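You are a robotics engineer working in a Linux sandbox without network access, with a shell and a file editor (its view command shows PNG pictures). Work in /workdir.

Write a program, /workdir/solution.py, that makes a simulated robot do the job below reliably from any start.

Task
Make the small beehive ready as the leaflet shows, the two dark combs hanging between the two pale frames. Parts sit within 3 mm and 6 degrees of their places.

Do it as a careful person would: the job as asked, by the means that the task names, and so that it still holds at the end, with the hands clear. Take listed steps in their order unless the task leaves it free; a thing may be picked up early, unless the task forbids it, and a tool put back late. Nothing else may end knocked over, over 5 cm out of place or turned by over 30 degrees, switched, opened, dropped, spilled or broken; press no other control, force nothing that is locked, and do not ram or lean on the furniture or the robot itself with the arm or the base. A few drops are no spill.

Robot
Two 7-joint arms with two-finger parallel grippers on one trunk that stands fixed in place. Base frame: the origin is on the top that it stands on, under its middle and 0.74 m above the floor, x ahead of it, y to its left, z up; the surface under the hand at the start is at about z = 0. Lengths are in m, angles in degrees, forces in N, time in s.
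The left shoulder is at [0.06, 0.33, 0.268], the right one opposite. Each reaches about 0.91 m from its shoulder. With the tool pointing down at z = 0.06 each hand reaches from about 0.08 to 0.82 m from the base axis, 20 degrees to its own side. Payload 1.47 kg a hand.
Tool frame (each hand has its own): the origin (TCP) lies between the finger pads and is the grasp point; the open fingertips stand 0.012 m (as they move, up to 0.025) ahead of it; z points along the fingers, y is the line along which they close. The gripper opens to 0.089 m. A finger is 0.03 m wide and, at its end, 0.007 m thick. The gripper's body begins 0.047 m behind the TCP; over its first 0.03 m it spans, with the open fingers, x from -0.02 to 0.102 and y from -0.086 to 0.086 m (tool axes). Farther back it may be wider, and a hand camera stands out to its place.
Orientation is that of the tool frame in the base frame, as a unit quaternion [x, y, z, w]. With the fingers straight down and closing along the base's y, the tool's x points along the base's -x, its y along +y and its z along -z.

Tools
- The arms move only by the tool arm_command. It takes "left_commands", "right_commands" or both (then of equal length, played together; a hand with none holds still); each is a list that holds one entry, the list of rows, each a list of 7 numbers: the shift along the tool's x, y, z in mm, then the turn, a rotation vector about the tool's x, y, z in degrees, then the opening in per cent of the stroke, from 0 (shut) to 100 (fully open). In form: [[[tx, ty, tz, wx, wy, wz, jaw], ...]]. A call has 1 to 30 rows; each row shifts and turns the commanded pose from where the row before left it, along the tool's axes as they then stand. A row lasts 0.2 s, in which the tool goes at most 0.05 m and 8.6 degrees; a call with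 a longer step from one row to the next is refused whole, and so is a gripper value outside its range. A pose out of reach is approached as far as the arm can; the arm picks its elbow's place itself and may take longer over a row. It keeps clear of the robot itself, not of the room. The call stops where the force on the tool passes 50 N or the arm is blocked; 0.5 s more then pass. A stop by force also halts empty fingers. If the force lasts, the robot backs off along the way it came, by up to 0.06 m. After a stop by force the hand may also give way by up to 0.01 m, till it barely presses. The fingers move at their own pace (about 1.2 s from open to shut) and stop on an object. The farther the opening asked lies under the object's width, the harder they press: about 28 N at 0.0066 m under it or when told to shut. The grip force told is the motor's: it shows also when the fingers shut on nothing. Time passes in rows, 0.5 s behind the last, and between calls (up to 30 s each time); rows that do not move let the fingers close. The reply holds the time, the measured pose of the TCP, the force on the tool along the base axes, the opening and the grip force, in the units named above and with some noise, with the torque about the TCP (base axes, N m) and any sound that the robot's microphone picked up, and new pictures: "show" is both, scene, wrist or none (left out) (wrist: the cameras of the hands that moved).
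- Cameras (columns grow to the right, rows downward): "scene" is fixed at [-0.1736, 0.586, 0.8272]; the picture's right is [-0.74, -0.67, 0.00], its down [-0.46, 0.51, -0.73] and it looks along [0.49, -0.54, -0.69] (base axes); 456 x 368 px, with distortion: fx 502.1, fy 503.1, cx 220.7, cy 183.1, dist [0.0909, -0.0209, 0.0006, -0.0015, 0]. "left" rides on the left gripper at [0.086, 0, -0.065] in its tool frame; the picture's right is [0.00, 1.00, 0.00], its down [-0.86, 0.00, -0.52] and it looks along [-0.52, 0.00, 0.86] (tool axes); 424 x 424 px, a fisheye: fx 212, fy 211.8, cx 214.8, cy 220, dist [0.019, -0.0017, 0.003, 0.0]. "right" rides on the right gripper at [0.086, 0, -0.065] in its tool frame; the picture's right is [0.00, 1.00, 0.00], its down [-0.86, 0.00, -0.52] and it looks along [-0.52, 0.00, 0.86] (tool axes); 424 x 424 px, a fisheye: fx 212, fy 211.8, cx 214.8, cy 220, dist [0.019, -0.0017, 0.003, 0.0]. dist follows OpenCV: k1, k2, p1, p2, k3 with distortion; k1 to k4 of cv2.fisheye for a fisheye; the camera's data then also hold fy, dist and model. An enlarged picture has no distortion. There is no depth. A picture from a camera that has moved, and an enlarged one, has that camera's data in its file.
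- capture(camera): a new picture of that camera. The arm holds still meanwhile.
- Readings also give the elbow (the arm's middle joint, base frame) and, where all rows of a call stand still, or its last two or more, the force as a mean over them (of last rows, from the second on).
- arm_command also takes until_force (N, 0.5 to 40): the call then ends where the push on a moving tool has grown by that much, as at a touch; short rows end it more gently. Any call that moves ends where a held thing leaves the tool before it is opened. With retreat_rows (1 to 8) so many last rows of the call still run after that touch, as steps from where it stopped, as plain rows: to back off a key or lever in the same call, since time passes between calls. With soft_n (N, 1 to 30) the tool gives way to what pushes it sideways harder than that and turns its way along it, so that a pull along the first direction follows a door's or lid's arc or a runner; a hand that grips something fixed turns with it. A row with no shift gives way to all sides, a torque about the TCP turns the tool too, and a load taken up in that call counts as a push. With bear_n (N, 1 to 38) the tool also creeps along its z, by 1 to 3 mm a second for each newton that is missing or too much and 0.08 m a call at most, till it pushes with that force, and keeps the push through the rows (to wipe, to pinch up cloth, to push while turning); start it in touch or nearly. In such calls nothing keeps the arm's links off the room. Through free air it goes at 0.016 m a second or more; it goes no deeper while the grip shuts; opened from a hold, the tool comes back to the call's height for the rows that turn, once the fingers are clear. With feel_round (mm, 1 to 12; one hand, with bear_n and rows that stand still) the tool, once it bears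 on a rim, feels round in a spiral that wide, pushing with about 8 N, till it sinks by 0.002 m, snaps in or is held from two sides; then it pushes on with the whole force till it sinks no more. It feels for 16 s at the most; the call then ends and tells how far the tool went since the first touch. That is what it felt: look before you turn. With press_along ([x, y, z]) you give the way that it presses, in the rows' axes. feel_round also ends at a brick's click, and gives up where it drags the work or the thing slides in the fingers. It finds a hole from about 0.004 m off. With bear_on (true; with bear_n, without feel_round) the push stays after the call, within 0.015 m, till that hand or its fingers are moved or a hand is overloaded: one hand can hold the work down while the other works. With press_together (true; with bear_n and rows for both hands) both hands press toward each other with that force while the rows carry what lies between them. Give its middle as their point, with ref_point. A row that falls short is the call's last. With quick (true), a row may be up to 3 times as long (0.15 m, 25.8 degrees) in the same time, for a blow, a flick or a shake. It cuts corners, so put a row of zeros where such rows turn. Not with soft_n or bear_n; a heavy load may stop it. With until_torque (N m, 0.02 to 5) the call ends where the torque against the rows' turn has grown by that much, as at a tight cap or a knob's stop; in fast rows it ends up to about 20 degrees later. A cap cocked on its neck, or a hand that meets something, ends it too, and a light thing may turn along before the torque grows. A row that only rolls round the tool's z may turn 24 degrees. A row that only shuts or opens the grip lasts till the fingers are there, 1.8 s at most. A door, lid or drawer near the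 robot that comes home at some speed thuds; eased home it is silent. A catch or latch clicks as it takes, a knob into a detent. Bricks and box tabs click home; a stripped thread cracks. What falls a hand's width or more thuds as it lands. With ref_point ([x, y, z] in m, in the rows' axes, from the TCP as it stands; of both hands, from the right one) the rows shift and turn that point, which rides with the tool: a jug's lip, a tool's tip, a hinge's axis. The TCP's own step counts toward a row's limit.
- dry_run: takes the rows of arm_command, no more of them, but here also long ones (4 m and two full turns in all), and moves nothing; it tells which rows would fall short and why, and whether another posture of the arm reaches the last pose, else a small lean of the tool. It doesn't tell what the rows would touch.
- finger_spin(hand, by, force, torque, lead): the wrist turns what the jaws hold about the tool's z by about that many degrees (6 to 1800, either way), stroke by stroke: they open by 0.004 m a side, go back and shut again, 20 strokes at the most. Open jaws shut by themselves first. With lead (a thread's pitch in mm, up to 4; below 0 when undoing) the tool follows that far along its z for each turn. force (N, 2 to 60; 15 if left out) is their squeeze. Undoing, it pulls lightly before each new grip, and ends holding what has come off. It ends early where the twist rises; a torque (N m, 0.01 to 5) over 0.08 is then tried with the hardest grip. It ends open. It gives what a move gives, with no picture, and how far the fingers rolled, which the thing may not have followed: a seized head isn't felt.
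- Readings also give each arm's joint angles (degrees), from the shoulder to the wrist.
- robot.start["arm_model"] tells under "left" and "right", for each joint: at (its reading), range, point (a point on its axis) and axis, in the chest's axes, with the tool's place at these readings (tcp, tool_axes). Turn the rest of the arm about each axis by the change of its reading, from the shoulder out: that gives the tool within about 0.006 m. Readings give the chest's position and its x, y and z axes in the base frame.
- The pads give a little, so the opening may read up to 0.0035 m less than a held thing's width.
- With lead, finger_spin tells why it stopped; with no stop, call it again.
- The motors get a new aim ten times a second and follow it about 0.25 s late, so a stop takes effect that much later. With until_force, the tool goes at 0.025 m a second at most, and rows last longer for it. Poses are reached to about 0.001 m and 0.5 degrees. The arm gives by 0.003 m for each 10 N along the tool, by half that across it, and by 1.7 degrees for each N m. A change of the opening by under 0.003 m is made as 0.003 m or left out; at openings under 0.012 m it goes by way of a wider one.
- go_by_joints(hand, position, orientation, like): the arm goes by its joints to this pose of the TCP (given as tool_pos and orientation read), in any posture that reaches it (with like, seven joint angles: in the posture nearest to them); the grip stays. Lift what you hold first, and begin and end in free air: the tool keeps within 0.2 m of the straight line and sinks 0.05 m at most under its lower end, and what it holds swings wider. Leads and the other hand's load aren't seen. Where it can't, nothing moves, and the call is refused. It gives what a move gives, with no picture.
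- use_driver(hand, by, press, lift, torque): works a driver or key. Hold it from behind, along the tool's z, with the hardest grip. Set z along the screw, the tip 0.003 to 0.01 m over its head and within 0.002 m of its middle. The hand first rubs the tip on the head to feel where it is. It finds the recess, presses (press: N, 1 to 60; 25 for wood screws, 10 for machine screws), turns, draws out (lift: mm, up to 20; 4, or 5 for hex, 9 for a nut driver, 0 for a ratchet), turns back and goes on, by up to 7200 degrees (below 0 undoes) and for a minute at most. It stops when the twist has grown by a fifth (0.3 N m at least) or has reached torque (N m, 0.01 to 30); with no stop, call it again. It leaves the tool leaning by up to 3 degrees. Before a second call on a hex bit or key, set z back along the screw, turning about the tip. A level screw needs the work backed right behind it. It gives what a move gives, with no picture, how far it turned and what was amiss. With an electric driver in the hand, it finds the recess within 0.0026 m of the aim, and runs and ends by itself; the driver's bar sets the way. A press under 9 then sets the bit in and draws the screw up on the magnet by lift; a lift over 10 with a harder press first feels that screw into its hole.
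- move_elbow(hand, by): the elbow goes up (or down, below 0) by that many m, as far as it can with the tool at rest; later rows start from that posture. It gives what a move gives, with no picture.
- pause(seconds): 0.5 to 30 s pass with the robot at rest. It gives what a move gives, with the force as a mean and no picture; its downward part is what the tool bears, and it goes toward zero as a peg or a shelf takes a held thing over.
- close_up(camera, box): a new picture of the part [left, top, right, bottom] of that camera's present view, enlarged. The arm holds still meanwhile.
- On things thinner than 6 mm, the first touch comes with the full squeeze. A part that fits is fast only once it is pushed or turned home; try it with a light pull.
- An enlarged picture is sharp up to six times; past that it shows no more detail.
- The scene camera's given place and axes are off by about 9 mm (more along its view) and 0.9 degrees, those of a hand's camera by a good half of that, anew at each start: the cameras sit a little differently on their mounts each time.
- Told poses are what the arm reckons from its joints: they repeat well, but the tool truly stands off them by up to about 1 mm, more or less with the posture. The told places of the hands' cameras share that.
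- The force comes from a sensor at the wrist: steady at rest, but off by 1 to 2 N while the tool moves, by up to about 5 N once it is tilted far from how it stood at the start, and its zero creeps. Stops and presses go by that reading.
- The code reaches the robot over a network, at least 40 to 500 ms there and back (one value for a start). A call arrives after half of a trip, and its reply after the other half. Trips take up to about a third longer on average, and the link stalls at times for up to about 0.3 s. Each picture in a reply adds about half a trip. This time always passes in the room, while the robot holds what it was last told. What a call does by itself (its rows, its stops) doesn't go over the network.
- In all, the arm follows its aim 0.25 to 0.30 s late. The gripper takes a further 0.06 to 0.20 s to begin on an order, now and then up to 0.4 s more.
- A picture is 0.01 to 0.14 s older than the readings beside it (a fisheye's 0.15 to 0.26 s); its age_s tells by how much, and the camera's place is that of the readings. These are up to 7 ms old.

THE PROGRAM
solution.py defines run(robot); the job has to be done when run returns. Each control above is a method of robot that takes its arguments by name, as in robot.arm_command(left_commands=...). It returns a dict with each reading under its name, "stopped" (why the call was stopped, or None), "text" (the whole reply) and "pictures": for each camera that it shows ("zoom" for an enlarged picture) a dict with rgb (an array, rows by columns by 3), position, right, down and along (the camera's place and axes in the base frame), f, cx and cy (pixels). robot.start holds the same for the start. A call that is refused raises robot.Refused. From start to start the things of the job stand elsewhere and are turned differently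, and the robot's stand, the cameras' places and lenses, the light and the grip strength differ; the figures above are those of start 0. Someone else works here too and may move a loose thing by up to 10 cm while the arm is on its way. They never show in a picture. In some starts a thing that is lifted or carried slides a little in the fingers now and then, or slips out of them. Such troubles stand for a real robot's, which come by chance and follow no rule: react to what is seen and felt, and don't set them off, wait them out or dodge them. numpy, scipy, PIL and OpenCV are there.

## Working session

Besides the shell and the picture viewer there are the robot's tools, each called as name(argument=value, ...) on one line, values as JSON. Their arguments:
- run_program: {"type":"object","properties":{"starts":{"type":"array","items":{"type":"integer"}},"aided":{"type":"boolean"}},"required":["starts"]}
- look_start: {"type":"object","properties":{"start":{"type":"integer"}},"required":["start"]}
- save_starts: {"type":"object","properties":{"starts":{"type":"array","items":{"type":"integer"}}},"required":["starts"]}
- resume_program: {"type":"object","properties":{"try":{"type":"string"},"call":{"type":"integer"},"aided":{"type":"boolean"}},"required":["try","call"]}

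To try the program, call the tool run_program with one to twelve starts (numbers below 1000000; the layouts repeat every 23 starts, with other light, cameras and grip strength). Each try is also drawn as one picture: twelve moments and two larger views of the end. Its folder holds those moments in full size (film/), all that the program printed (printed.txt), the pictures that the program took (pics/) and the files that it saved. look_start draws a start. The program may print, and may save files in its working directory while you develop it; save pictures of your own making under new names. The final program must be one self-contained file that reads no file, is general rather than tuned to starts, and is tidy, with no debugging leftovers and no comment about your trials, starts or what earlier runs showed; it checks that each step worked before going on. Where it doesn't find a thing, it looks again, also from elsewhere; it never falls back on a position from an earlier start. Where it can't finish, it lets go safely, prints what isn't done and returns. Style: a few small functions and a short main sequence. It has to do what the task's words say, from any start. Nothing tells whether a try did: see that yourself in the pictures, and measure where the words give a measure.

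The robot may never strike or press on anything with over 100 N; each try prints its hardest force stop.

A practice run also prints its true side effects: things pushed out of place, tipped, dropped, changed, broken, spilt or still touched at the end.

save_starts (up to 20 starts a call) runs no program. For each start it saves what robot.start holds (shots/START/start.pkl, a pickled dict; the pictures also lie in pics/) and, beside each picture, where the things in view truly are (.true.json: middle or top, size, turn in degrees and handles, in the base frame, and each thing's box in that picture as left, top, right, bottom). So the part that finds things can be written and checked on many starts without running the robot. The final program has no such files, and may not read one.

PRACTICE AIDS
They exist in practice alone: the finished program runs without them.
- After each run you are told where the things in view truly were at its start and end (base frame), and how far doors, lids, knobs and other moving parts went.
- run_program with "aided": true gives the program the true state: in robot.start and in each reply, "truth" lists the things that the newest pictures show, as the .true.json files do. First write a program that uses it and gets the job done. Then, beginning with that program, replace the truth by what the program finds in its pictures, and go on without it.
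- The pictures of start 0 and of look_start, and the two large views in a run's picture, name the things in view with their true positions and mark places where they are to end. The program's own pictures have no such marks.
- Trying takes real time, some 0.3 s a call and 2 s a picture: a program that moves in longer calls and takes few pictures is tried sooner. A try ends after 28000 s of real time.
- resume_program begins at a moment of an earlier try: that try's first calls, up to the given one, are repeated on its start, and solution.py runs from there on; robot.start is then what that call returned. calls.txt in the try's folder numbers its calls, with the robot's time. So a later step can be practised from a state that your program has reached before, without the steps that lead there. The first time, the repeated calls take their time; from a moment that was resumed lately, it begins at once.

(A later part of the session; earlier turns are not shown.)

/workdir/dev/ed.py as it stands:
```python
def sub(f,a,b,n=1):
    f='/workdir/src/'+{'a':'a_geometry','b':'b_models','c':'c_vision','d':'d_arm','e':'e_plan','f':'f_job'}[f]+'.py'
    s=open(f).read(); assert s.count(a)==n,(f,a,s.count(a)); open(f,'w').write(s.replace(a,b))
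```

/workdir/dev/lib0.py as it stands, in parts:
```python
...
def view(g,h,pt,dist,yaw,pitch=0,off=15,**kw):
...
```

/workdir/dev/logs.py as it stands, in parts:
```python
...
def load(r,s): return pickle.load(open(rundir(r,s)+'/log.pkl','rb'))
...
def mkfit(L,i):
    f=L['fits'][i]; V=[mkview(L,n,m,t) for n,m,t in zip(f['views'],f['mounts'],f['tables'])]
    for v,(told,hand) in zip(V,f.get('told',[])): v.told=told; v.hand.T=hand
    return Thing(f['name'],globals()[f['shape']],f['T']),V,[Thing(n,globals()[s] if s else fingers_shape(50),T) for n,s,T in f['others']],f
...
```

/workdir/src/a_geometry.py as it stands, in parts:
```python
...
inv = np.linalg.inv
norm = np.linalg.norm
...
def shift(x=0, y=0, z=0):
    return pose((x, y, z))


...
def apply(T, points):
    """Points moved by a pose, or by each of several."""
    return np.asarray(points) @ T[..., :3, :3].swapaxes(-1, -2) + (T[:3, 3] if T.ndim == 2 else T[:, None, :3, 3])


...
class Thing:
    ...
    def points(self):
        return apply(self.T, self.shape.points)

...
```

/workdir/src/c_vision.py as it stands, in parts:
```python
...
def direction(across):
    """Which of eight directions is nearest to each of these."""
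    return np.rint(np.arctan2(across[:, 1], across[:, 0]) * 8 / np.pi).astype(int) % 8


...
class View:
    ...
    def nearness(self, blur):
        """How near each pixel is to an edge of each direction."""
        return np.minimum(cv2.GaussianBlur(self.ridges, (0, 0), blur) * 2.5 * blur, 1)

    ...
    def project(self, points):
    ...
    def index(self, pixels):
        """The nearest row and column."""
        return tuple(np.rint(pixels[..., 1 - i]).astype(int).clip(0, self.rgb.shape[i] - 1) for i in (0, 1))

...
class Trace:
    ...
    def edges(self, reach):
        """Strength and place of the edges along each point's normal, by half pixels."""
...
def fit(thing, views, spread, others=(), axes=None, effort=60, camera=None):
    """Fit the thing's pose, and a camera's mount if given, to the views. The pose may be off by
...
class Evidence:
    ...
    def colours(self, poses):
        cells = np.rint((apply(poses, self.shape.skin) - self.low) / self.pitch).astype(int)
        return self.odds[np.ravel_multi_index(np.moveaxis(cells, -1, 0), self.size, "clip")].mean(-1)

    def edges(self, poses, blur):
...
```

```bash
cd /workdir/dev; cat build.py debug_tail.py drop3_tail.py logs.py ed.py py lg two; cat ev.py
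```

```text
import glob,sys
s=''.join(open(f).read()+('\n' if i<9 else '') for i,f in enumerate(sorted(glob.glob('/workdir/src/[a-y]_*.py')))).rstrip('\n')+'\n'
if 'final' not in sys.argv:
    s+=open('/workdir/dev/debug_tail.py').read()+'ONLY = %r\nSKIP = %r\n'%([a for a in sys.argv[1:] if a!='skip'],'skip' in sys.argv)
open('/workdir/solution.py','w').write(s); compile(s,'solution.py','exec'); print(len(s.split('\n')),'lines')


# ================================================================ development logging
import pickle, time, traceback, sys
np.set_printoptions(linewidth=200, suppress=True, precision=1)
_L = dict(views=[], fits=[], lines=[]); _S = dict(clock=0, bench=None, truth=None, depth=0)
def _show(T): return np.r_[T[:3, 3], Rotation.from_matrix(T[:3, :3]).as_euler('ZYX', degrees=True)].round(1)
def _say(*a): _L['lines'].append('%6.1f ' % _S['clock'] + ' '.join(map(str, a)))
_NM = {'pale frame': 'foundation frame', 'comb': 'comb frame', 'float': 'cork float', 'roof': 'hive roof'}
def _watch(arm, truth):
    p = arm.load
    if not p: _S[arm.name] = None; return
    tr = [t for t in truth if t['name'] == _NM.get(p.name, p.name)]
    if not tr: return
    t = min(tr, key=lambda t: norm(np.multiply(t['centre'], 1000) - p.middle)); c = apply(inv(arm.T), np.multiply(t['centre'], 1000))
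    old = _S.get(arm.name)
    if old is None or old[0] is not p or norm(c - old[1]) > 2.2:
        _S[arm.name] = p, c
        if old and old[0] is p: _say('SLIP', p.name, 'by', c - old[1], 'tilt', t['tilt'], 'dyaw %.0f' % wrap(t['yaw'] - _show(p.T)[3], min(p.shape.period, 180)), 'z %.0f' % (1000 * t['centre'][2]))
_call = Arm.call
def _call2(self, control, **kw):
    load, self.load = self.load, None
    try: r = _call(self, control, **kw)
    finally: self.load = load
    _S['clock'] = r['clock']
    if r.get('truth'): _S['truth'] = r['truth']; _watch(self, r['truth'])
    if control in ('arm_command', 'go_by_joints'):
        rows = kw.get(self.name + '_commands', [[]])[0]
        sound = [l for l in r['text'].split('\n') if 'sound' in l.lower() or 'heard' in l.lower()]
        _say('   ', self.name[0], control[:2], len(rows), kw.get('until_force', ''), _show(self.T), 'gap %.1f' % self.gap, 'F', np.array(r[self.name + '_contact_force']),
             np.degrees(self.angles).round().astype(int) if control[0] == 'g' else '', 'STOP ' + r['stopped'].replace('the force on the tool changed by as much as was asked', 'touch').replace('stopped in ', '').split(';')[0] if r['stopped'] else '', *sound)
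    if self.load and self.gap < self.grasp.width / 2: raise Trouble("it slipped out of the fingers")
    return r
Arm.call = _call2
_vinit = View.__init__
def _vinit2(self, picture, camera, hand):
    _vinit(self, picture, camera, hand); self.n = len(_L['views'])
    p = dict(picture); p['rgb'] = cv2.imencode('.png', np.ascontiguousarray(p['rgb']))[1]
    arm = next((a for a in (_S['bench'].arms if _S['bench'] else []) if a.camera is camera), None)
    _L['views'].append(dict(picture=p, T=hand.T, gap=arm.gap if arm else 89, arm=arm and arm.name, clock=_S['clock'], truth=_S['truth']))
View.__init__ = _vinit2
_names = {id(v): k for k, v in list(globals().items()) if isinstance(v, Shape)}
_fit = fit
def fit(thing, views, spread, others=(), axes=None, effort=60, camera=None):
    T0 = thing.T; m0 = [v.camera.mount for v in views]
    q = _fit(thing, views, spread, others, axes, effort, camera)
    if not _S['depth']:
        A = shift(*apply(T0, thing.shape.middle)) if axes is None else axes
        _say('fit#%d%s' % (len(_L['fits']), '*' if effort else ''), thing.name, [v.n for v in views], 'share %.2f' % q, 'd', between(A, thing.T @ inv(T0) @ A), 'at', _show(thing.T),
             between(np.eye(4), camera.mount).round(2) if camera else '')
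        _L['fits'].append(dict(name=thing.name, shape=_names.get(id(thing.shape), 'HOLDER'), T0=T0, T=thing.T, views=[v.n for v in views], spread=spread, axes=axes, effort=effort, told=[(v.told, v.hand.T) for v in views], share=q, m0=m0,
            mounts=[v.camera.mount for v in views], tables=[v.camera.table for v in views], others=[(o.name, _names.get(id(o.shape)), o.T) for o in others if o is not thing]))
    return q
_find = find
def find(thing, views, *a, **k):
    _S['depth'] += 1; t = time.process_time()
    try: q = _find(thing, views, *a, **k)
    finally: _S['depth'] -= 1
    _say('find', thing.name, 'share %.2f' % q, None if thing.local is None else _show(thing.T), '%.1fs' % (time.process_time() - t)); return q
_hunt = hunt
def hunt(shape, views, known, centre, reach):
    _S['depth'] += 1; t = time.process_time()
    try: q, T = _hunt(shape, views, known, centre, reach); thing = Thing(_S['part'], shape, T)
    finally: _S['depth'] -= 1
    tr = [x for v in views for x in _L['views'][v.n]['truth'] or [] if x['name'] == _NM.get(thing.name, thing.name)]
    x = min(tr, key=lambda x: norm(np.multiply(x['centre'], 1000) - centre)) if tr else None
    _say('hunt fit#%d' % len(_L['fits']), thing.name, [v.n for v in views], 'near', centre.round(), 'score %.2f' % q, thing.known and (thing.middle.round(), 'tilt %.0f' % np.degrees(np.arccos(thing.T[2, 2]))), 'true', x and (x['centre'], x['tilt']))
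    _L['fits'].append(dict(name=thing.name, shape=_names[id(thing.shape)], T=thing.T, views=[v.n for v in views], centre=centre, reach=reach, share=q,
        mounts=[v.camera.mount for v in views], tables=[v.camera.table for v in views], others=[(o.name, _names.get(id(o.shape)), o.T) for o in known]))
    return q, T
def _trace(name):
    f = getattr(Bench, name)
    def g(self, *a):
        _say('--', name, *['%s(w%.0f c%.0f)' % ('grasp' if x in GRASPS[a[1].shape if name == 'pick' else a[0].shape] else 'side' if x in SIDE_EDGES else 'pinch', x.width, x.cost) if isinstance(x, Grasp) else getattr(x, 'name', '') for x in a]); return f(self, *a)
    setattr(Bench, name, g)
for _n in ('hand_over', 'relay', 'push', 'pick', 'put_aside'): _trace(_n)
_tinit = Trouble.__init__
def _tinit2(self, *a): _tinit(self, *a); _say('TROUBLE', *a)
Trouble.__init__ = _tinit2
_binit = Bench.__init__
def _binit2(self, robot):
    _binit(self, robot); _S['bench'] = self
    if ONLY: self.parts = [p for p in self.parts if p.name.split()[-1] in ONLY]
Bench.__init__ = _binit2
_install = Bench.install
def _install2(self, part):
    _S['part'] = part.name; _say('=====', part.name, None if part.local is None else _show(part.T))
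    try: _install(self, part)
    except Trouble:
        if part is self.slide and not any(a.load for a in self.arms) and SKIP: return
        raise
    e = min((between(p, inv(part.base.T) @ part.T) for p in part.places), key=lambda e: abs(e[5])); _say('done', part.name, e)
Bench.install = _install2
_run = run
class _Spy:
    def __init__(s, robot): s.r = robot
    def __getattr__(s, k):
        f = getattr(s.r, k)
        if k not in ('capture', 'close_up'): return f
        def g(**kw):
            r = f(**kw); _S['truth'] = r.get('truth'); return r
        return g
def run(robot):
    try: _run(_Spy(robot))
    except Exception as e:
        _say(traceback.format_exc() if not isinstance(e, Trouble) else ''); print('ENDED', repr(e), traceback.format_exc().split('\n')[-5:-2] if not isinstance(e, Trouble) else '')
    finally:
        pickle.dump(_L, open('log.pkl', 'wb')); open('log.txt', 'w').write('\n'.join(_L['lines']) + '\n')

# ================================================================ test: let parts fall on purpose
ATTEMPTS = 4
_lift = Bench.lift
def _lift2(self, arm):
    part, rng = arm.load, _S['rng']
    if part not in _S['drop']: return _lift(self, arm)
    _S['drop'].remove(part)
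    height = (lifted(arm.T, inv(part.local), part.shape) - arm.T)[2, 3]
    if rng.random() < 0.5:
        arm.slide((0, 0, 24), 4); arm.slide((0, 0, rng.uniform(0.4, 1) * height - 24), 12); way = np.array([0, 0, 12.])
    else:
        _lift(self, arm); way = (self.hive.middle - part.middle) * (1, 1, 0)
        arm.slide(way * rng.uniform(0, 0.5), 30); way = way / norm(way) * 25
    _say('DROP', part.name, part.middle.round(), way.round())
    arm.load = None; arm.opening = min(89, arm.grasp.width + 12)
    arm.slide(way * 3, norm(way) + 1); arm.grip(0); arm.load = part
    raise Trouble('dropped on purpose')
Bench.lift = _lift2
_run0 = _run
def _run(robot):
    _S['rng'] = np.random.default_rng(int(sum(robot.start['left_joint angles']) * 10) % 99991); _run0(robot)
_find_all = Bench.find_all
def _find_all2(b):
    _S['drop'] = [b.parts[_S['rng'].choice([0, 1, 1, 2, 3, 4, 5, 6, 7, 8, 8, 8, 9, 10, 11, 12])]]; _find_all(b)
Bench.find_all = _find_all2
from core import *
import pickle,os
def rundir(r,s): return glob.glob('/workdir/runs/%03d_start%d'%(int(r),int(s)))[0]
def load(r,s): return pickle.load(open(rundir(r,s)+'/log.pkl','rb'))
def mkview(L,n,mount,table,cam=None):
    v=L['views'][n]; p=dict(v['picture']); p['rgb']=cv2.imdecode(p['rgb'],1)
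    if cam is None: cam=Camera(); cam.mount,cam.table=mount,table
    return View(p,cam,hand_at(v['T'],v['gap'])[0])
def mkfit(L,i):
    f=L['fits'][i]; V=[mkview(L,n,m,t) for n,m,t in zip(f['views'],f['mounts'],f['tables'])]
    for v,(told,hand) in zip(V,f.get('told',[])): v.told=told; v.hand.T=hand
    return Thing(f['name'],globals()[f['shape']],f['T']),V,[Thing(n,globals()[s] if s else fingers_shape(50),T) for n,s,T in f['others']],f
if __name__=='__main__':
    L=load(*sys.argv[1:3]); ims=[]; k=float(os.environ.get('K',1))
    for a in sys.argv[3:]:
        if a[0]=='v': ims.append(cv2.resize(mkview(L,int(a[1:]),np.eye(4),None).rgb,None,fx=k,fy=k,interpolation=cv2.INTER_CUBIC)); continue
        fs=[mkfit(L,int(i)) for i in a.split('+')]
        ims.append(overlay(fs[0][1][-1],[f[0] for f in fs],k,[o for o in fs[0][2] if o.name not in [f[0].name for f in fs]]))
    sheet(ims,int(os.environ.get('C',3)))
def sub(f,a,b,n=1):
    f='/workdir/src/'+{'a':'a_geometry','b':'b_models','c':'c_vision','d':'d_arm','e':'e_plan','f':'f_job'}[f]+'.py'
    s=open(f).read(); assert s.count(a)==n,(f,a,s.count(a)); open(f,'w').write(s.replace(a,b))
#!/bin/bash
cd /workdir/dev; OMP_NUM_THREADS=1 PYTHONPATH=.:$PYTHONPATH python3 "$@"
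#!/bin/bash
# lg RUN START FROM TO [pattern-to-drop]
sed 's/  */ /g; s/\[ /[/g; s/ \]/]/g' /workdir/runs/$(printf %03d $1)_start$2/log.txt | awk -v a=$3 -v b=$4 '$1>=a && $1<=b' | grep -Ev "${5:-fit#}" | cut -c1-${W:-140}
#!/bin/bash
export OMP_NUM_THREADS=1
s=$1; shift
python3 $s 0 "$@" > /tmp/h0.txt 2>&1 &
python3 $s 1 "$@" > /tmp/h1.txt 2>&1; wait; cat /tmp/h0.txt /tmp/h1.txt | sort
from logs import *
import re
def events(r,s):
    L=load(r,s); ev=[]; part=''
    for l in L['lines']:
        if '=====' in l: part=' '.join(re.findall('[a-z]+',l.split('=====')[1]))
        if re.search('TROUBLE|DROP|SLIP|hunt|-- (hand|relay|push|put_a)|pick.*pinch',l) and 'refused' not in l or re.search(r'STOP (?!row \d+ \(\w+ hand\): touch)',l): ev.append((float(l.split()[0]),part.split()[-1:] ,re.sub(' +',' ',l.strip().split(' ',1)[1])[-150:]))
    last={}
    for v in L['views']:
        for t in v['truth'] or []:
            n=t['name']
            if n in('cork float','comb frame','foundation frame','cherry jar'): continue
            c=np.multiply(t['centre'],1000)
            if n in last and (norm(c-last[n][0])>2.5 or abs(wrap(t['yaw']-last[n][1],360))>2.5) and c[2]<last[n][0][2]+3 and abs(c[2]-last[n][0][2])<10 and (n in('hive box','frame holder','leaflet','cage holder','honey crock') or c[2]<55 and c[2]!=42):
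                ev.append((v['clock'],[],'MOVED %s %s %.0f since %.0f'%(n,(c-last[n][0]).round(),wrap(t['yaw']-last[n][1],360),last[n][2])))
            last[n]=c,t['yaw'],v['clock']
    print('---',s,'end %.0f'%float(L['lines'][-1].split()[0]))
    prev=None
    for t,p,e in sorted(ev,key=lambda e:e[0]):
        if e!=prev: print('%5.0f'%t,*p,e)
        prev=e
if __name__=='__main__':
    r=int(sys.argv[1])
    for s in sys.argv[2:] or sorted(int(d.split('start')[1]) for d in glob.glob('/workdir/runs/%03d_*'%r)): events(r,s)
```

```bash
cd /workdir/dev; mkdir -p ../old/src_034; cp ../src/* ../old/src_034/; cat > /tmp/e.py <<'E'
from ed import sub
sub('c','''        used = np.flatnonzero(weights)
        pixels = self.view.index(self.view.project(apply(poses, self.points[used])))
        return self.view.nearness(blur)[(*pixels, direction(self.across[used]))] @ weights[used]
''','''        view, used = self.view, np.flatnonzero(weights)
        near, ways = view.nearness(blur), direction(self.across[used])
        return np.concatenate([near[(*view.index(view.project(apply(some, self.points[used]))), ways)] @ weights[used]
                               for some in batches(poses)])
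''')
sub('c','''        batches = np.array_split(poses, 1 + len(poses) // 500)
        return np.argsort(np.concatenate([-self.colours(some) - 5 * self.edges(some, blur) for some in batches]))
''','''        return np.argsort(np.concatenate([-self.colours(some) - 5 * self.edges(some, blur) for some in batches(poses)]))
''')
sub('c','''def strength_of(slope):''','''def batches(poses):
    return np.array_split(poses, 1 + len(poses) // 500)


def strength_of(slope):''')
E
./py /tmp/e.py; cat core.py; grep -n "fit#4[5-9]\|fit#5[0-9]\|TROUBLE\|SLIP" ../runs/034_start120/log.txt | head -40 | cut -c1-190; K=1.3 C=3 ./py logs.py 34 120 49 51
```

```text
import glob,sys
for f in sorted(glob.glob('/workdir/src/[a-y]_*.py')): exec(compile(open(f).read(),f,'exec'))
np.set_printoptions(linewidth=200,suppress=True,precision=2)
from PIL import Image
def sheet(ims,cols,out='/workdir/pics/a.png'):
    ims=list(ims); h=max(i.shape[0] for i in ims); w=max(i.shape[1] for i in ims)
    W=np.zeros((h*((len(ims)+cols-1)//cols),w*min(cols,len(ims)),3),np.uint8)
    for n,i in enumerate(ims): W[n//cols*h:n//cols*h+i.shape[0],n%cols*w:n%cols*w+i.shape[1]]=i
    Image.fromarray(W).save(out)
def overlay(v,things,k=1.5,others=()):
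    im=cv2.resize(v.rgb,None,fx=k,fy=k,interpolation=cv2.INTER_CUBIC)
    for t,c in zip(things,[(255,0,255),(0,255,255),(0,0,255)]*9):
        for p in (Trace(t,v,[o for o in (*things,*others) if o is not t]).pixels+.5)*k-.5: cv2.circle(im,tuple((p*16).astype(int)),10,c,-1,cv2.LINE_AA,4)
    return im
def show(T): return np.r_[T[:3,3],Rotation.from_matrix(T[:3,:3]).as_euler('ZYX',degrees=True)].round(2)
100: 157.2 fit#45* hive [21] share 0.78 d [0.2 0.2 0.2 0.  0.  0. ] at [ 333.7 -191.9    0.    90.5    0.     0. ] 
101: 157.2 fit#46 hive [21] share 0.78 d [ 0. -0.  0.  0.  0.  0.] at [ 333.7 -191.9    0.    90.5    0.     0. ] 
102: 157.2 fit#47* hive [21] share 0.78 d [0.2 0.2 0.2 0.  0.  0. ] at [ 333.7 -191.9    0.    90.5    0.     0. ] 
103: 157.2 fit#48 hive [21] share 0.78 d [-0.  0.  0.  0.  0.  0.] at [ 333.7 -191.9    0.    90.5    0.     0. ] 
104: 157.2 fit#49* queen excluder [20, 21] share 0.40 d [ 0.1 -0.2 -0.1  0.5 -0.2 -0. ] at [ 333.3 -143.6  154.5   90.4    0.3    0.1] 
105: 157.2 fit#50 queen excluder [20, 21] share 0.38 d [ 0.  -0.  -0.1  0.  -0.1 -0. ] at [ 333.2 -143.6  154.4   90.4    0.4    0.2] 
106: 157.2 fit#51* queen excluder [20, 21] share 0.63 d [ -1.5  -0.1 -10.    0.5  -4.2   0. ] at [ 329.  -143.8  144.8   90.5    0.4    4.1] 
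107: 157.2 fit#52 queen excluder [20, 21] share 0.63 d [ 0. -0. -0.  0. -0.  0.] at [ 329.  -143.8  144.8   90.5    0.4    4.2] 
110: 161.2 TROUBLE it met something
129: 211.2 fit#53* hive [31, 30, 29, 26] share 0.70 d [ 0.   0.2 -0.3  0.   0.  -0. ] at [ 333.7 -191.7   -0.3   90.5    0.     0. ] 
130: 211.2 fit#54 hive [31, 30, 29, 26] share 0.70 d [-0. -0. -0.  0.  0.  0.] at [ 333.7 -191.7   -0.3   90.5    0.     0. ] 
131: 211.2 fit#55* hive [31, 30, 29, 26] share 0.70 d [ 0.   0.2 -0.3  0.   0.  -0. ] at [ 333.7 -191.7   -0.3   90.5    0.     0. ] 
132: 211.2 fit#56 hive [31, 30, 29, 26] share 0.70 d [ 0. -0. -0.  0.  0.  0.] at [ 333.7 -191.7   -0.3   90.5    0.     0. ] 
133: 211.2 fit#57* roof [28, 27, 29, 31] share 0.80 d [-0.   0.3 -0.3  0.   0.  -0.1] at [ 447.5 -580.7   -1.1   92.2    0.     0. ] 
134: 211.2 fit#58 roof [28, 27, 29, 31] share 0.80 d [-0.  0. -0.  0.  0. -0.] at [ 447.5 -580.7   -1.1   92.1    0.     0. ] 
135: 211.2 fit#59* roof [28, 27, 29, 31] share 0.80 d [-0.   0.3 -0.4  0.   0.  -0.1] at [ 447.5 -580.7   -1.1   92.1    0.     0. ] 
192: 234.1 TROUBLE it met something
320: 352.3 TROUBLE dropped on purpose
747: 767.0 fit#450* hive [104] share 0.80 d [-0.4 -0.2 -0.3  0.   0.   0.1] at [ 333.3 -191.8    0.1   90.5    0.     0. ] 
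748: 767.0 fit#451 hive [104] share 0.79 d [-0. -0. -0.  0.  0.  0.] at [ 333.3 -191.8    0.1   90.5    0.     0. ] 
749: 767.0 fit#452* hive [104] share 0.79 d [-0.4 -0.2 -0.3  0.   0.   0.1] at [ 333.3 -191.8    0.1   90.5    0.     0. ] 
750: 767.0 fit#453 hive [104] share 0.79 d [ 0. -0. -0.  0.  0.  0.] at [ 333.3 -191.9    0.1   90.5    0.     0. ] 
751: 768.9 fit#454* comb [105] share 0.76 d [-0.3  0.5  0.5 -0.1  0.3 -0.2] at [ 333.2 -240.5   23.    90.4    0.1    0.3] 
752: 768.9 fit#455 comb [105] share 0.76 d [ 0.1  0.   0.1  0.   0.1 -0. ] at [ 333.2 -240.5   23.1   90.3    0.1    0.4] 
753: 768.9 fit#456* comb [105] share 0.75 d [-1.2  0.4  1.7 -0.1  1.6 -0.2] at [ 331.3 -240.5   24.3   90.4    0.1    1.6] 
754: 768.9 fit#457 comb [105] share 0.75 d [-0.   0.  -0.  -0.   0.1 -0. ] at [ 331.2 -240.5   24.3   90.4    0.1    1.7] 
760: 776.1 fit#458* pale frame [106] share 0.76 d [ 0.7 -1.3 -0.4  0.   0.2  0. ] at [293.6  38.1  17.6 -85.9   0.   -0.2] 
762: 778.6 fit#459* pale frame [107] share 0.75 d [-0.8 -0.2  0.5  0.1 -0.3 -0. ] at [293.   37.9  18.1 -85.9   0.1   0.1] 
763: 778.6 fit#460 pale frame [107] share 0.75 d [-0. -0.  0.  0. -0. -0.] at [293.   37.9  18.1 -85.9   0.1   0.1] 
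764: 778.6 fit#461* pale frame [107] share 0.77 d [-0.9 -0.3  0.6  0.  -0.3 -0. ] at [292.9  37.9  18.3 -85.9   0.    0.1] 
765: 778.6 fit#462 pale frame [107] share 0.75 d [-0. -0.  0.  0. -0.  0.] at [292.9  37.9  18.3 -85.9   0.    0.1] 
766: 778.6 fit#463* pale frame [106, 107] share 0.73 d [-0.   0.1  0.2 -0.  -0.   0.1] at [292.9  38.   18.3 -85.8   0.    0.1] 
767: 778.6 fit#464 pale frame [106, 107] share 0.73 d [-0. -0.  0. -0. -0.  0.] at [292.9  38.   18.3 -85.8   0.    0.1] 
768: 778.6 fit#465* pale frame [106, 107] share 0.73 d [-0.1  0.1  0.2  0.  -0.   0.1] at [292.9  38.   18.3 -85.8   0.1   0.1] 
769: 778.6 fit#466 pale frame [106, 107] share 0.73 d [ 0. -0.  0.  0. -0.  0.] at [292.9  38.   18.3 -85.8   0.1   0.1] 
777: 793.6 fit#467* hive [108] share 0.76 d [ 0.1 -0.  -0.2  0.   0.  -0. ] at [ 333.4 -191.8   -0.1   90.5    0.     0. ] 
778: 793.6 fit#468 hive [108] share 0.75 d [ 0.  0. -0.  0.  0. -0.] at [ 333.4 -191.8   -0.1   90.5    0.     0. ] 
779: 793.6 fit#469* hive [108] share 0.76 d [ 0.1 -0.  -0.2  0.   0.  -0. ] at [ 333.4 -191.8   -0.1   90.5    0.     0. ] 
780: 793.6 fit#470 hive [108] share 0.75 d [ 0.  0. -0.  0.  0. -0.] at [ 333.4 -191.8   -0.1   90.5    0.     0. ] 
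782: 796.4 fit#471* hive [109] share 0.75 d [0.  0.2 0.4 0.  0.  0.1] at [ 333.4 -191.7    0.3   90.6    0.     0. ] 
```

View /workdir/pics/a.png

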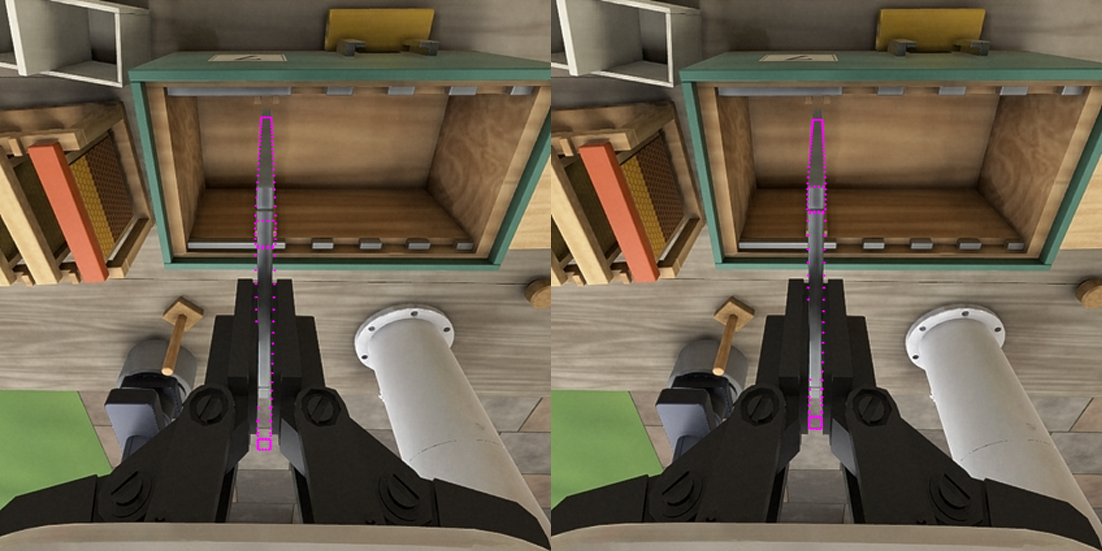

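```bash
cd /workdir/dev; cat > /tmp/a.py <<'E'
from logs import *
for s in (120,116):
    L=load(34,s)
    for n in range(17,36):
        v=L['views'][n]
        for t in v['truth'] or []:
            if t['name']=='queen excluder': print(s,n,v['clock'],t['centre'],t['tilt'],t['yaw'],apply(inv(v['T']),np.multiply(t['centre'],1000)))
E
./py /tmp/a.py; W=170 ./lg 34 120 130 262 'fit#.* (hive|roof|crown|feed|entr|float|cage|queen cage|stocked)'
```

```text
120 17 101.9 [0.284, 0.166, 0.061] 0 -86.0 [312.37 161.84 218.56]
120 18 135.6 [0.284, 0.166, 0.061] 0 -86.0 [ -0.52 -60.09 118.37]
120 19 138.7 [0.284, 0.166, 0.061] 0 -86.0 [ 0.29  0.35 89.9 ]
120 20 154.6 [0.343, -0.135, 0.195] 0 90.0 [-0.85  1.33 70.4 ]
120 21 157.2 [0.333, -0.144, 0.182] 0 90.0 [-0.85  0.84 71.1 ]
120 22 171.5 [0.15, -0.8, 0.329] 1 90.0 [ -43.38 1469.05   67.38]
120 23 174.3 [0.15, -0.8, 0.329] 1 90.0 [-223.4  1429.19   67.6 ]
120 24 177.9 [0.15, -0.8, 0.329] 1 90.0 [-272.08 1170.     68.32]
120 25 180.9 [0.15, -0.8, 0.329] 1 90.0 [-290.04  900.74   68.32]
120 26 184.0 [0.15, -0.8, 0.329] 1 90.0 [-52.   930.34  69.04]
120 27 193.3 [0.189, -0.671, 0.329] 1 90.0 [-0.58  0.54 70.5 ]
120 28 196.1 [0.369, -0.632, 0.329] 1 90.0 [-0.84  0.86 71.2 ]
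120 29 199.1 [0.419, -0.372, 0.329] 1 90.0 [-0.74  1.06 70.9 ]
120 30 202.1 [0.439, -0.102, 0.329] 1 90.0 [-0.54  1.16 71.1 ]
120 31 205.8 [0.199, -0.131, 0.329] 1 90.0 [-0.54  0.36 70.9 ]
120 32 225.4 [0.345, -0.135, 0.205] 4 91.0 [-0.68  1.33 70.42]
120 33 228.0 [0.336, -0.144, 0.192] 4 91.0 [-0.12  0.54 71.07]
120 34 245.2 [0.15, -0.8, 0.329] 1 90.0 [ -20.16 1369.86   73.38]
120 35 248.8 [0.15, -0.8, 0.329] 1 90.0 [-198.95 1330.95   74.06]
116 17 106.8 [0.228, 0.436, 0.061] 0 -67.0 [ 219.18 -199.04  217.48]
116 18 145.0 [0.228, 0.436, 0.061] 0 -67.0 [  5.35 -59.04 123.17]
116 19 148.3 [0.228, 0.436, 0.061] 0 -67.0 [ 5.44  0.33 92.18]
116 20 163.0 [0.187, 0.129, 0.196] 1 -180.0 [10.48 -0.67 71.35]
116 21 165.9 [0.177, 0.12, 0.184] 0 -180.0 [10.49 -0.58 70.86]
116 22 182.2 [0.202, 0.67, 0.329] 12 -90.0 [10.56 -0.16 71.02]
116 23 186.1 [0.379, 0.63, 0.329] 12 -90.0 [10.7   0.36 70.7 ]
116 24 190.1 [0.43, 0.371, 0.329] 12 -90.0 [10.2  -0.54 71.2 ]
116 25 193.6 [0.45, 0.1, 0.329] 12 -90.0 [ 9.7   0.16 71.4 ]
116 26 197.8 [0.211, 0.13, 0.329] 12 -90.0 [10.3   0.16 71.1 ]
116 27 205.6 [0.161, 0.8, 0.329] 12 -90.0 [  -26.06 -1470.66    71.2 ]
116 28 208.8 [0.161, 0.8, 0.329] 12 -90.0 [ -208.8 -1430.2    71.4]
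116 29 212.3 [0.161, 0.8, 0.329] 12 -90.0 [ -256.86 -1170.62    71.2 ]
116 30 216.3 [0.161, 0.8, 0.329] 12 -90.0 [-279.4 -900.5   71.1]
116 31 220.5 [0.161, 0.8, 0.329] 12 -90.0 [ -37.74 -930.48   70.6 ]
116 32 249.3 [0.246, 0.119, 0.015] 90 -63.0 [ 74.9  449.88 386.3 ]
116 33 253.2 [0.246, 0.119, 0.015] 90 -63.0 [-104.72  410.52  385.92]
116 34 256.7 [0.246, 0.119, 0.015] 90 -63.0 [-154.1   150.72  384.8 ]
116 35 259.9 [0.246, 0.119, 0.015] 90 -63.0 [-173.36 -119.82  384.46]
 131.0 r ar 1 [333.2 -182.2 279.8 125.6 0.2 179.8] gap 14.0 F [0.7 0. -0.2] 
 133.0 r go 0 [283.7 166.3 179.9 -176.1 -0.2 179.9] gap 14.0 F [0.5 0. 0.1] [63 17 3 104 -1 60 -118] 
 134.4 r ar 4 [279.6 226.2 179.8 -176.2 -0.2 179.9] gap 14.0 F [0.2 0.3 -0.2] 
 135.6 fit#32* queen excluder [18] share 0.80 d [-0.3 -0.9 -0.5 0.2 0.1 -0.2] at [283.8 165.9 11.5 -86.1 0.2 -0.1] 
 137.4 r ar 4 [284.5 165.5 150.9 -175.8 -0.1 179.8] gap 14.0 F [0.3 -0.2 0.1] 
 138.7 fit#33* queen excluder [19] share 0.74 d [0. -0.2 -0. -0.1 0.1 0.1] at [283.7 165.5 11.5 -86. 0.1 -0.2] 
 138.7 fit#34 queen excluder [19] share 0.75 d [0. -0. -0. -0. 0. -0.1] at [283.7 165.5 11.5 -86.1 0.1 -0.2] 
 138.7 fit#35* queen excluder [19] share 0.74 d [0.1 -0.2 -0. -0.1 0.1 0.1] at [283.8 165.5 11.5 -86. 0.1 -0.2] 
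 138.7 fit#36 queen excluder [19] share 0.74 d [-0. -0. -0. -0. 0. -0.] at [283.7 165.5 11.5 -86. 0.1 -0.2] 
 138.7 fit#37* queen excluder [18, 19] share 0.78 d [0.1 0.1 -0.2 0.1 -0.1 0.] at [284. 165.6 11.3 -86. 0.1 -0.1] 
 138.7 fit#38 queen excluder [18, 19] share 0.77 d [0. -0. -0. 0. -0. 0.] at [284. 165.6 11.3 -86. 0.1 -0.1] 
 138.7 fit#39* queen excluder [18, 19] share 0.78 d [0.1 0.1 -0.2 0.1 -0.1 0.] at [284. 165.6 11.3 -86. 0.1 -0.1] 
 138.7 fit#40 queen excluder [18, 19] share 0.77 d [0. 0. -0. -0. -0. 0.] at [284. 165.6 11.3 -86. 0.1 -0.1] 
 140.4 r ar 1 [284.3 165.2 134.3 -175.8 -0.1 179.9] gap 14.0 F [0.4 0.3 0.3] 
 142.9 r ar 8 4 [284. 165.3 109.7 -175.8 -0.1 179.9] gap 14.0 F [0.1 0.2 0.] 
 144.1 r ar 1 [284. 165.4 109.8 -176.3 -0.1 179.9] gap 4.9 F [0.1 0.4 0.1] 
 146.2 r ar 7 [284.1 165.1 133.5 -176.3 -0.1 179.9] gap 4.9 F [0.1 0. -0.5] 
 149.6 r ar 10 [283.8 166.6 253.6 -176.3 -0.1 179.9] gap 4.9 F [0. 0. -0.2] 
 153.5 r go 0 [343.6 -134. 265.3 0.5 -0.1 -179.9] gap 4.9 F [0.3 -0.1 -0.4] [34 -26 1 136 0 70 34] 
 156.0 r ar 1 [333.5 -143.3 253.3 0.5 -0.1 -179.9] gap 4.9 F [0. -0.3 -0.8] 
 157.2 fit#49* queen excluder [20, 21] share 0.40 d [0.1 -0.2 -0.1 0.5 -0.2 -0.] at [333.3 -143.6 154.5 90.4 0.3 0.1] 
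 157.2 fit#50 queen excluder [20, 21] share 0.38 d [0. -0. -0.1 0. -0.1 -0.] at [333.2 -143.6 154.4 90.4 0.4 0.2] 
 157.2 fit#51* queen excluder [20, 21] share 0.63 d [-1.5 -0.1 -10. 0.5 -4.2 0.] at [329. -143.8 144.8 90.5 0.4 4.1] 
 157.2 fit#52 queen excluder [20, 21] share 0.63 d [0. -0. -0. 0. -0. 0.] at [329. -143.8 144.8 90.5 0.4 4.2] 
 158.9 r ar 1 [329.8 -144.1 253.2 0.4 -4.2 -179.7] gap 4.9 F [0.3 -0.2 -0.7] 
 161.2 r ar 8 5 [330. -144.6 223.3 0.6 -4.1 -179.6] gap 4.9 F [-0.1 0. 0.4] STOP row 8 (right hand): touch
 161.2 TROUBLE it met something
 163.1 r ar 6 [330.3 -144. 247.4 0.6 -4.1 -179.6] gap 4.9 F [0. -0.3 -0.7] 
 164.1 r ar 2 [330. -144. 263.8 0.6 -4.1 -179.7] gap 4.9 F [-0.1 0.3 -0.7] 
 166.2 r go 0 [437.6 -483.6 345.4 0.5 -1.4 178.4] gap 4.9 F [0.2 0.1 -0.7] [-22 -15 0 114 -1 79 -22] 
 168.9 r go 0 [151.2 -799.1 400.4 0. 0.1 180.] gap 4.9 F [0.2 0. -0.6] [-68 2 -12 86 0 92 -79] 
 170.3 l go 0 [190.2 669.1 399.4 0. 0. -179.9] gap 88.7 F [0. 0.5 0.1] [-69 -21 0 109 0 91 -69] 
 173.2 l go 0 [371.2 628.4 399.7 0. 0. -179.9] gap 88.7 F [0.3 0.6 0.4] [-44 -8 0 97 0 91 -44] 
 176.8 l go 0 [419.7 370.4 400.3 0.1 -0.1 -179.9] gap 88.7 F [-0.1 0.4 -0.2] [-7 -21 0 109 0 91 -6] 
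 179.8 l go 0 [439.9 99.6 399.7 -0. -0.1 -179.9] gap 88.7 F [0. 0.6 0.] [29 -5 2 94 0 91 31] 
 182.9 l go 0 [200. 130.3 400.1 0. -0.1 180.] gap 88.7 F [0.1 0.4 0.3] [53 -43 1 124 1 98 54] 
 187.2 l go 0 [410.3 405.3 422. -0.1 -0.2 179.8] gap 88.7 F [0. 0.5 -0.1] [-12 -20 0 105 0 95 -12] 
 190.1 l go 0 [150.4 799.6 399.9 -0.1 0. 180.] gap 88.7 F [0.1 0.2 -0.2] [-67 2 -13 86 0 92 -80] 
 192.2 r go 0 [189.1 -670.7 399.4 -0.1 -0.3 -179.9] gap 4.9 F [0.1 -0.2 -0.7] [-68 -20 -1 109 0 91 -69] 
 195.0 r go 0 [370.4 -630.5 400.2 0.1 -0.1 179.9] gap 4.9 F [0.5 0. -0.3] [-43 -7 -1 97 0 90 -44] 
 198.0 r go 0 [419.5 -370.3 400. 0. -0.1 179.9] gap 4.9 F [0.4 0. -0.7] [-6 -21 0 109 0 91 -6] 
 201.0 r go 0 [439.3 -100. 400.2 0.1 -0.1 179.9] gap 4.9 F [-0.1 -0.4 -0.3] [29 -5 2 94 0 91 31] 
 204.7 r go 0 [199.3 -130.5 399.9 0. -0.1 179.9] gap 4.9 F [0.5 0. -0.8] [53 -43 1 124 1 99 54] 
 208.3 r go 0 [408.9 -406.2 422. 0. -0.1 179.9] gap 4.9 F [0.4 0. -0.6] [-13 -20 0 105 0 95 -12] 
 211.2 r go 0 [151.1 -799.8 399.7 0.1 -0.2 -179.8] gap 4.9 F [0.4 0. -0.7] [-69 2 -10 86 1 92 -80] 
 221.6 r go 0 [444.4 -486.5 348.2 0.1 -1.6 179.7] gap 4.9 F [0.6 -0.2 -0.8] [-16 -14 -5 112 -1 80 -21] 
 224.3 r go 0 [340.6 -134.4 275.4 0.7 -4.1 -179.5] gap 4.9 F [0.2 -0.1 -0.2] [34 -30 1 138 -1 68 36] 
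 226.9 r ar 1 [330.9 -144.5 262.6 0.7 -4.1 -179.5] gap 4.9 F [0.4 0.4 -0.4] 
 228.0 fit#105* queen excluder [32, 33] share 0.52 d [-0.1 -0. -0. 0.3 0.2 0.] at [334.2 -144.4 154.5 90.7 0.3 -0.] 
 228.0 fit#106 queen excluder [32, 33] share 0.49 d [-0. -0. -0. 0. 0.1 0.] at [334.3 -144.4 154.4 90.7 0.3 -0.1] 
 228.0 fit#107* queen excluder [32, 33] share 0.69 d [0.1 -0.1 -5.1 0.4 4.3 -0.1] at [340.7 -144.3 149.8 90.6 0.4 -4.1] 
 228.0 fit#108 queen excluder [32, 33] share 0.69 d [0.1 0. -0. 0. 0.1 0.] at [340.8 -144.4 149.7 90.6 0.4 -4.2] 
 229.7 r ar 1 [331.2 -144. 263.7 0.3 -0. -178.9] gap 4.9 F [0.5 0.3 -0.6] 
 230.5 r ar 1 [330.7 -145.3 263.3 0.3 -0. -179.] gap 4.9 F [0.3 0.3 -0.5] 
 231.3 r ar 1 [332.2 -144.4 263.9 0.3 -0. -179.] gap 4.9 F [0.3 -0.1 -0.2] 
 234.1 r ar 9 5 [332.8 -144.2 226.3 0.3 0.1 -179.] gap 4.9 F [0.3 0.4 0.6] STOP row 9 (right hand): touch
 234.1 TROUBLE it met something
 235.9 r ar 6 [332.2 -145. 250.1 0.3 -0. -179.] gap 4.9 F [0.1 0.3 -0.5] 
 236.9 r ar 2 [331.9 -144.5 268.6 0.3 -0. -179.] gap 4.9 F [0.3 -0.1 -0.7] 
 238.9 r go 0 [437.8 -488.1 346.1 0.1 -0.5 -179.7] gap 4.9 F [0. 0.2 -0.7] [-22 -14 -1 112 0 81 -23] 
 241.6 r go 0 [150.9 -799.2 399.7 -0.1 -0. 179.9] gap 4.9 F [0.2 0.2 -0.7] [-66 2 -13 87 0 92 -79] 
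 244.0 l go 0 [170.3 570. 399.6 -0. 0.1 179.9] gap 88.7 F [-0.1 0.3 0.1] [-62 -39 -2 122 -1 97 -64] 
 247.5 l go 0 [349. 530.7 399.4 -0. 0.1 179.8] gap 88.7 F [-0.1 0. 0.] [-36 -22 1 111 0 92 -35] 
 251.5 l go 0 [400.3 271. 399.8 -0. 0.1 179.9] gap 88.7 F [0.2 0.2 -0.1] [9 -24 0 112 0 92 10] 
 254.4 l go 0 [419.9 0. 399.1 -0.1 0.1 180.] gap 88.7 F [0.3 0.4 -0.2] [35 4 7 84 0 92 43] 
 258.0 l go 0 [180.4 29.6 399.4 -0. 0.1 179.9] gap 88.7 F [0. 0.6 0.1] [65 -28 2 115 1 93 67] 
```

```bash
cd /workdir/dev; cat > /tmp/a.py <<'E'
from logs import *
import re
NM={'pale frame': 'foundation frame', 'comb': 'comb frame', 'float': 'cork float', 'roof': 'hive roof'}
half=int(sys.argv[1])
dirs=sorted(d for r in (28,29,30,31,32,33,34) for d in glob.glob('/workdir/runs/%03d_*'%r))
for d in dirs[half::2]:
    try: L=pickle.load(open(d+'/log.pkl','rb'))
    except Exception: continue
    # fits of slippage kind: spread[1]==0.6 & axes given
    seen=set(); last={}
    for i,f in enumerate(L['fits']):
        if f.get('axes') is None or f['effort']!=25: continue
        v=L['views'][f['views'][-1]]
        if not v['truth']: continue
        sh=globals()[f['shape']]
        mid=apply(f['T0'],sh.middle)
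        tr=[t for t in v['truth'] if t['name']==NM.get(f['name'],f['name'])]
        if not tr: continue
        t=min(tr,key=lambda t:norm(np.multiply(t['centre'],1000)-mid))
        e=np.multiply(t['centre'],1000)-mid
        if norm(e)>4 or (t['tilt']>3 and f['name']!='entrance slide'):
            print(d[-12:],'%5.0f'%v['clock'],f['name'],'fit',i,len(f['views']),'off',(inv(f['axes'])[:3,:3]@e).round(),'tilt',t['tilt'],'shares %.2f %.2f'%(L['fits'][i+1]['share'],L['fits'][i+3]['share']),'left',(np.multiply(t['centre'],1000)-apply(L['fits'][i+3]['T'],sh.middle)).round())
E
cp /tmp/a.py t_sl4.py; ./two t_sl4.py
```

```text
/029_start77   216 feeder trough fit 72 2 off [ 0.  0. -6.] tilt 0 shares 0.44 0.80 left [ 0. -0. -0.]
/031_start63   138 queen excluder fit 35 2 off [-0. -0. -5.] tilt 0 shares 0.51 0.74 left [-1.  0. -2.]
/032_start10   340 pale frame fit 119 1 off [-1. -0.  2.] tilt 89 shares 0.59 0.59 left [-0. -1.  1.]
/032_start11   376 pale frame fit 119 1 off [-3.  1.  2.] tilt 82 shares 0.48 0.45 left [1. 2. 2.]
/032_start11  1036 comb fit 320 1 off [-1. -0. -1.] tilt 66 shares 0.57 0.67 left [-4.  2.  0.]
/032_start12   844 float fit 281 1 off [-1. -0.  2.] tilt 100 shares 0.60 0.59 left [ 0. -1.  1.]
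033_start100   413 comb fit 220 2 off [ 0. -0. -6.] tilt 0 shares 0.35 0.58 left [-0. -0.  1.]
033_start104   847 roof fit 492 2 off [-0. -0. -7.] tilt 1 shares 0.45 0.74 left [-1.  1. -0.]
033_start106   970 entrance slide fit 439 2 off [ 2.  0. 10.] tilt 0 shares 0.55 0.56 left [ 2. -1. 10.]
033_start106   978 entrance slide fit 447 1 off [ 1.  1. 10.] tilt 1 shares 0.48 0.52 left [ 1.  0. 11.]
033_start107   154 queen excluder fit 35 2 off [ 1. -0. -4.] tilt 0 shares 0.78 0.78 left [ 1.  2. -3.]
033_start107   964 crown board fit 491 2 off [-1. -1. -4.] tilt 0 shares 0.53 0.53 left [ 1.  1. -5.]
033_start107   970 crown board fit 499 1 off [-1.  1. -5.] tilt 0 shares 0.60 0.82 left [ 1.  1. -0.]
033_start109   166 queen excluder fit 35 2 off [ 0. -0. -5.] tilt 0 shares 0.61 0.70 left [-1. -1. -3.]
033_start109   467 comb fit 220 2 off [-3. -1. -4.] tilt 4 shares 0.57 0.63 left [ 0.  1. -0.]
033_start110   376 feeder trough fit 123 2 off [  0.   0. -19.] tilt 0 shares 0.27 0.50 left [-2.  1. -5.]
033_start110   382 feeder trough fit 131 1 off [ 1. -1. -5.] tilt 1 shares 0.54 0.87 left [ 1. -2.  0.]
033_start110  1063 comb fit 454 2 off [ -1.   1. -11.] tilt 0 shares 0.42 0.72 left [-1. -2.  1.]
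033_start110  1413 crown board fit 609 2 off [-1. -1. -5.] tilt 1 shares 0.50 0.84 left [ 0. -1. -0.]
034_start112   428 float fit 288 1 off [ 0.  3. -2.] tilt 3 shares 0.52 0.53 left [-3.  2. -1.]
034_start112   509 float fit 340 2 off [-2.  5. -1.] tilt 6 shares 0.34 0.46 left [ 1.  4. -2.]
034_start113   643 comb fit 281 2 off [-2. -0. -4.] tilt 1 shares 0.64 0.72 left [-0.  2. -0.]
034_start113  1256 feed bung fit 524 2 off [ 2. -0. -4.] tilt 0 shares 0.48 0.71 left [-0. -1. -0.]
034_start115   664 pale frame fit 343 1 off [-2.  1. -0.] tilt 44 shares 0.63 0.70 left [-3. -1.  1.]
034_start115  1274 roof fit 628 2 off [-1.  1. -8.] tilt 0 shares 0.18 0.76 left [0. 0. 0.]
034_start116   166 queen excluder fit 49 2 off [ -0.  -1. -20.] tilt 0 shares 0.52 0.61 left [  1.  -2. -10.]
034_start118   159 queen excluder fit 49 2 off [  1.  -0. -10.] tilt 0 shares 0.47 0.63 left [-0.  2. -5.]
034_start118   164 queen excluder fit 57 1 off [ 2.  1. -5.] tilt 1 shares 0.71 0.72 left [-1.  2. -4.]
034_start120   157 queen excluder fit 49 2 off [  1.   1. -22.] tilt 0 shares 0.38 0.63 left [  0.  -1. -12.]
034_start120   228 queen excluder fit 105 2 off [ -2.   0. -12.] tilt 4 shares 0.49 0.69 left [-1.  0. -7.]
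034_start120   305 queen excluder fit 161 2 off [ 3.  1. -7.] tilt 0 shares 0.72 0.78 left [ 1. -0. -0.]
```

```bash
cd /workdir/dev; cat > t_sl5.py <<'E'
from logs import *
import time
NM={'pale frame': 'foundation frame', 'comb': 'comb frame', 'float': 'cork float', 'roof': 'hive roof'}
half=int(sys.argv[1])
dirs=sorted(d for r in (33,34) for d in glob.glob('/workdir/runs/%03d_*'%r))
out=[]
for d in dirs[half::2]:
    try: L=pickle.load(open(d+'/log.pkl','rb'))
    except Exception: continue
    for i,f in enumerate(L['fits']):
        if f.get('axes') is None or f['effort']!=25: continue
        v=L['views'][f['views'][-1]]
        if not v['truth']: continue
        th,V,others,_=mkfit(L,i); sh=th.shape
        mid=apply(f['T0'],sh.middle)
        tr=[t for t in v['truth'] if t['name']==NM.get(f['name'],f['name'])]
        if not tr: continue
        c=np.multiply(min(tr,key=lambda t:norm(np.multiply(t['centre'],1000)-mid))['centre'],1000)
        sp=L['fits'][i+1]['spread']
        th.T=shift(z=-14)@f['T0']
        fit(th,V,sp,others,f['axes'],100); s=fit(th,V,sp,others,f['axes'],0)
        res=[(L['fits'][i+k]['share'],(c-apply(L['fits'][i+k]['T'],sh.middle)).round()) for k in (1,3)]+[(s,(c-th.middle).round())]
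        out.append((d,i,f['name'],len(V),res))
        if s>max(res[0][0],res[1][0])-0.03 and norm(res[2][1]-res[1][1])>2 and norm(res[2][1]-res[0][1])>2 or norm(c-mid)>8: print(d[-12:],i,f['name'],len(V),*['%.2f %s'%r for r in res],flush=True)
pickle.dump(out,open('/tmp/sl5_%d.pkl'%half,'wb')); print('n',len(out))
E
time ./two t_sl5.py
```

```text
033_start104 43 queen excluder 1 0.68 [-0.  1.  0.] 0.69 [-0.  1.  0.] 0.66 [0. 2. 4.]
033_start106 439 entrance slide 2 0.55 [ 2. -1. 10.] 0.56 [ 2. -1. 10.] 0.39 [ 1. -7. 23.]
033_start106 447 entrance slide 1 0.48 [ 1. -0. 10.] 0.52 [ 1.  0. 11.] 0.48 [ 2.  6. 24.]
033_start107 35 queen excluder 2 0.78 [ 1.  2. -3.] 0.78 [ 1.  2. -3.] 0.78 [0. 1. 1.]
033_start108 265 comb 1 0.82 [ 0. -0. -1.] 0.81 [ 0. -0. -1.] 0.79 [ 1. -4.  3.]
033_start109 35 queen excluder 2 0.61 [-0. -1. -3.] 0.70 [-1. -1. -3.] 0.69 [ 0. -1.  1.]
033_start109 43 queen excluder 1 0.78 [-1. -1. -3.] 0.77 [-3. -1. -1.] 0.79 [-0. -1. -0.]
033_start110 123 feeder trough 2 0.27 [  0.  -2. -18.] 0.50 [-2.  1. -5.] 0.83 [ 0. -2. -0.]
033_start110 454 comb 2 0.42 [ -2.   0. -10.] 0.72 [-1. -2.  1.] 0.72 [-1. -2.  1.]
034_start112 176 float 1 0.54 [-2. -0. -1.] 0.56 [-2.  3. -3.] 0.53 [-0. -1.  3.]
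034_start112 192 float 1 0.58 [-3.  1. -1.] 0.60 [-3.  2. -1.] 0.62 [-1. -0. -0.]
034_start112 224 float 1 0.59 [-3. -0. -0.] 0.56 [-3.  2. -2.] 0.57 [-1. -1.  2.]
034_start112 296 float 1 0.55 [-3.  1. -2.] 0.54 [-2.  1. -1.] 0.56 [-1. -1. -0.]
034_start112 340 float 2 0.34 [-1.  4. -2.] 0.46 [ 1.  4. -2.] 0.49 [-2.  3.  0.]
034_start113 49 queen excluder 2 0.71 [-0. -0.  1.] 0.70 [-0. -0.  1.] 0.70 [-0. -2.  5.]
034_start116 49 queen excluder 2 0.52 [  1.   1. -19.] 0.61 [  1.  -2. -10.] 0.74 [ 0.  2. -4.]
034_start117 49 queen excluder 2 0.57 [-1. -1. -0.] 0.57 [-1. -1. -0.] 0.54 [-1. -2.  2.]
034_start118 316 pale frame 1 0.75 [1. 1. 1.] 0.75 [1. 1. 1.] 0.73 [2. 3. 4.]
034_start118 49 queen excluder 2 0.47 [-0.  2. -8.] 0.63 [-0.  2. -5.] 0.62 [-1.  1. -0.]
034_start118 57 queen excluder 1 0.71 [-1.  2. -4.] 0.72 [-1.  2. -4.] 0.72 [-1.  1.  1.]
034_start120 105 queen excluder 2 0.49 [  2.   0. -12.] 0.69 [-1.  0. -7.] 0.69 [-1.  0. -7.]
034_start120 49 queen excluder 2 0.38 [ -0.  -1. -22.] 0.63 [  0.  -1. -12.] 0.82 [ 0. -1. -0.]
034_start120 535 entrance slide 1 0.61 [1. 1. 0.] 0.62 [1. 1. 0.] 0.63 [4. 0. 3.]
n 301
n 340
real	2m6.796s
user	3m48.995s
sys	0m3.457s
```

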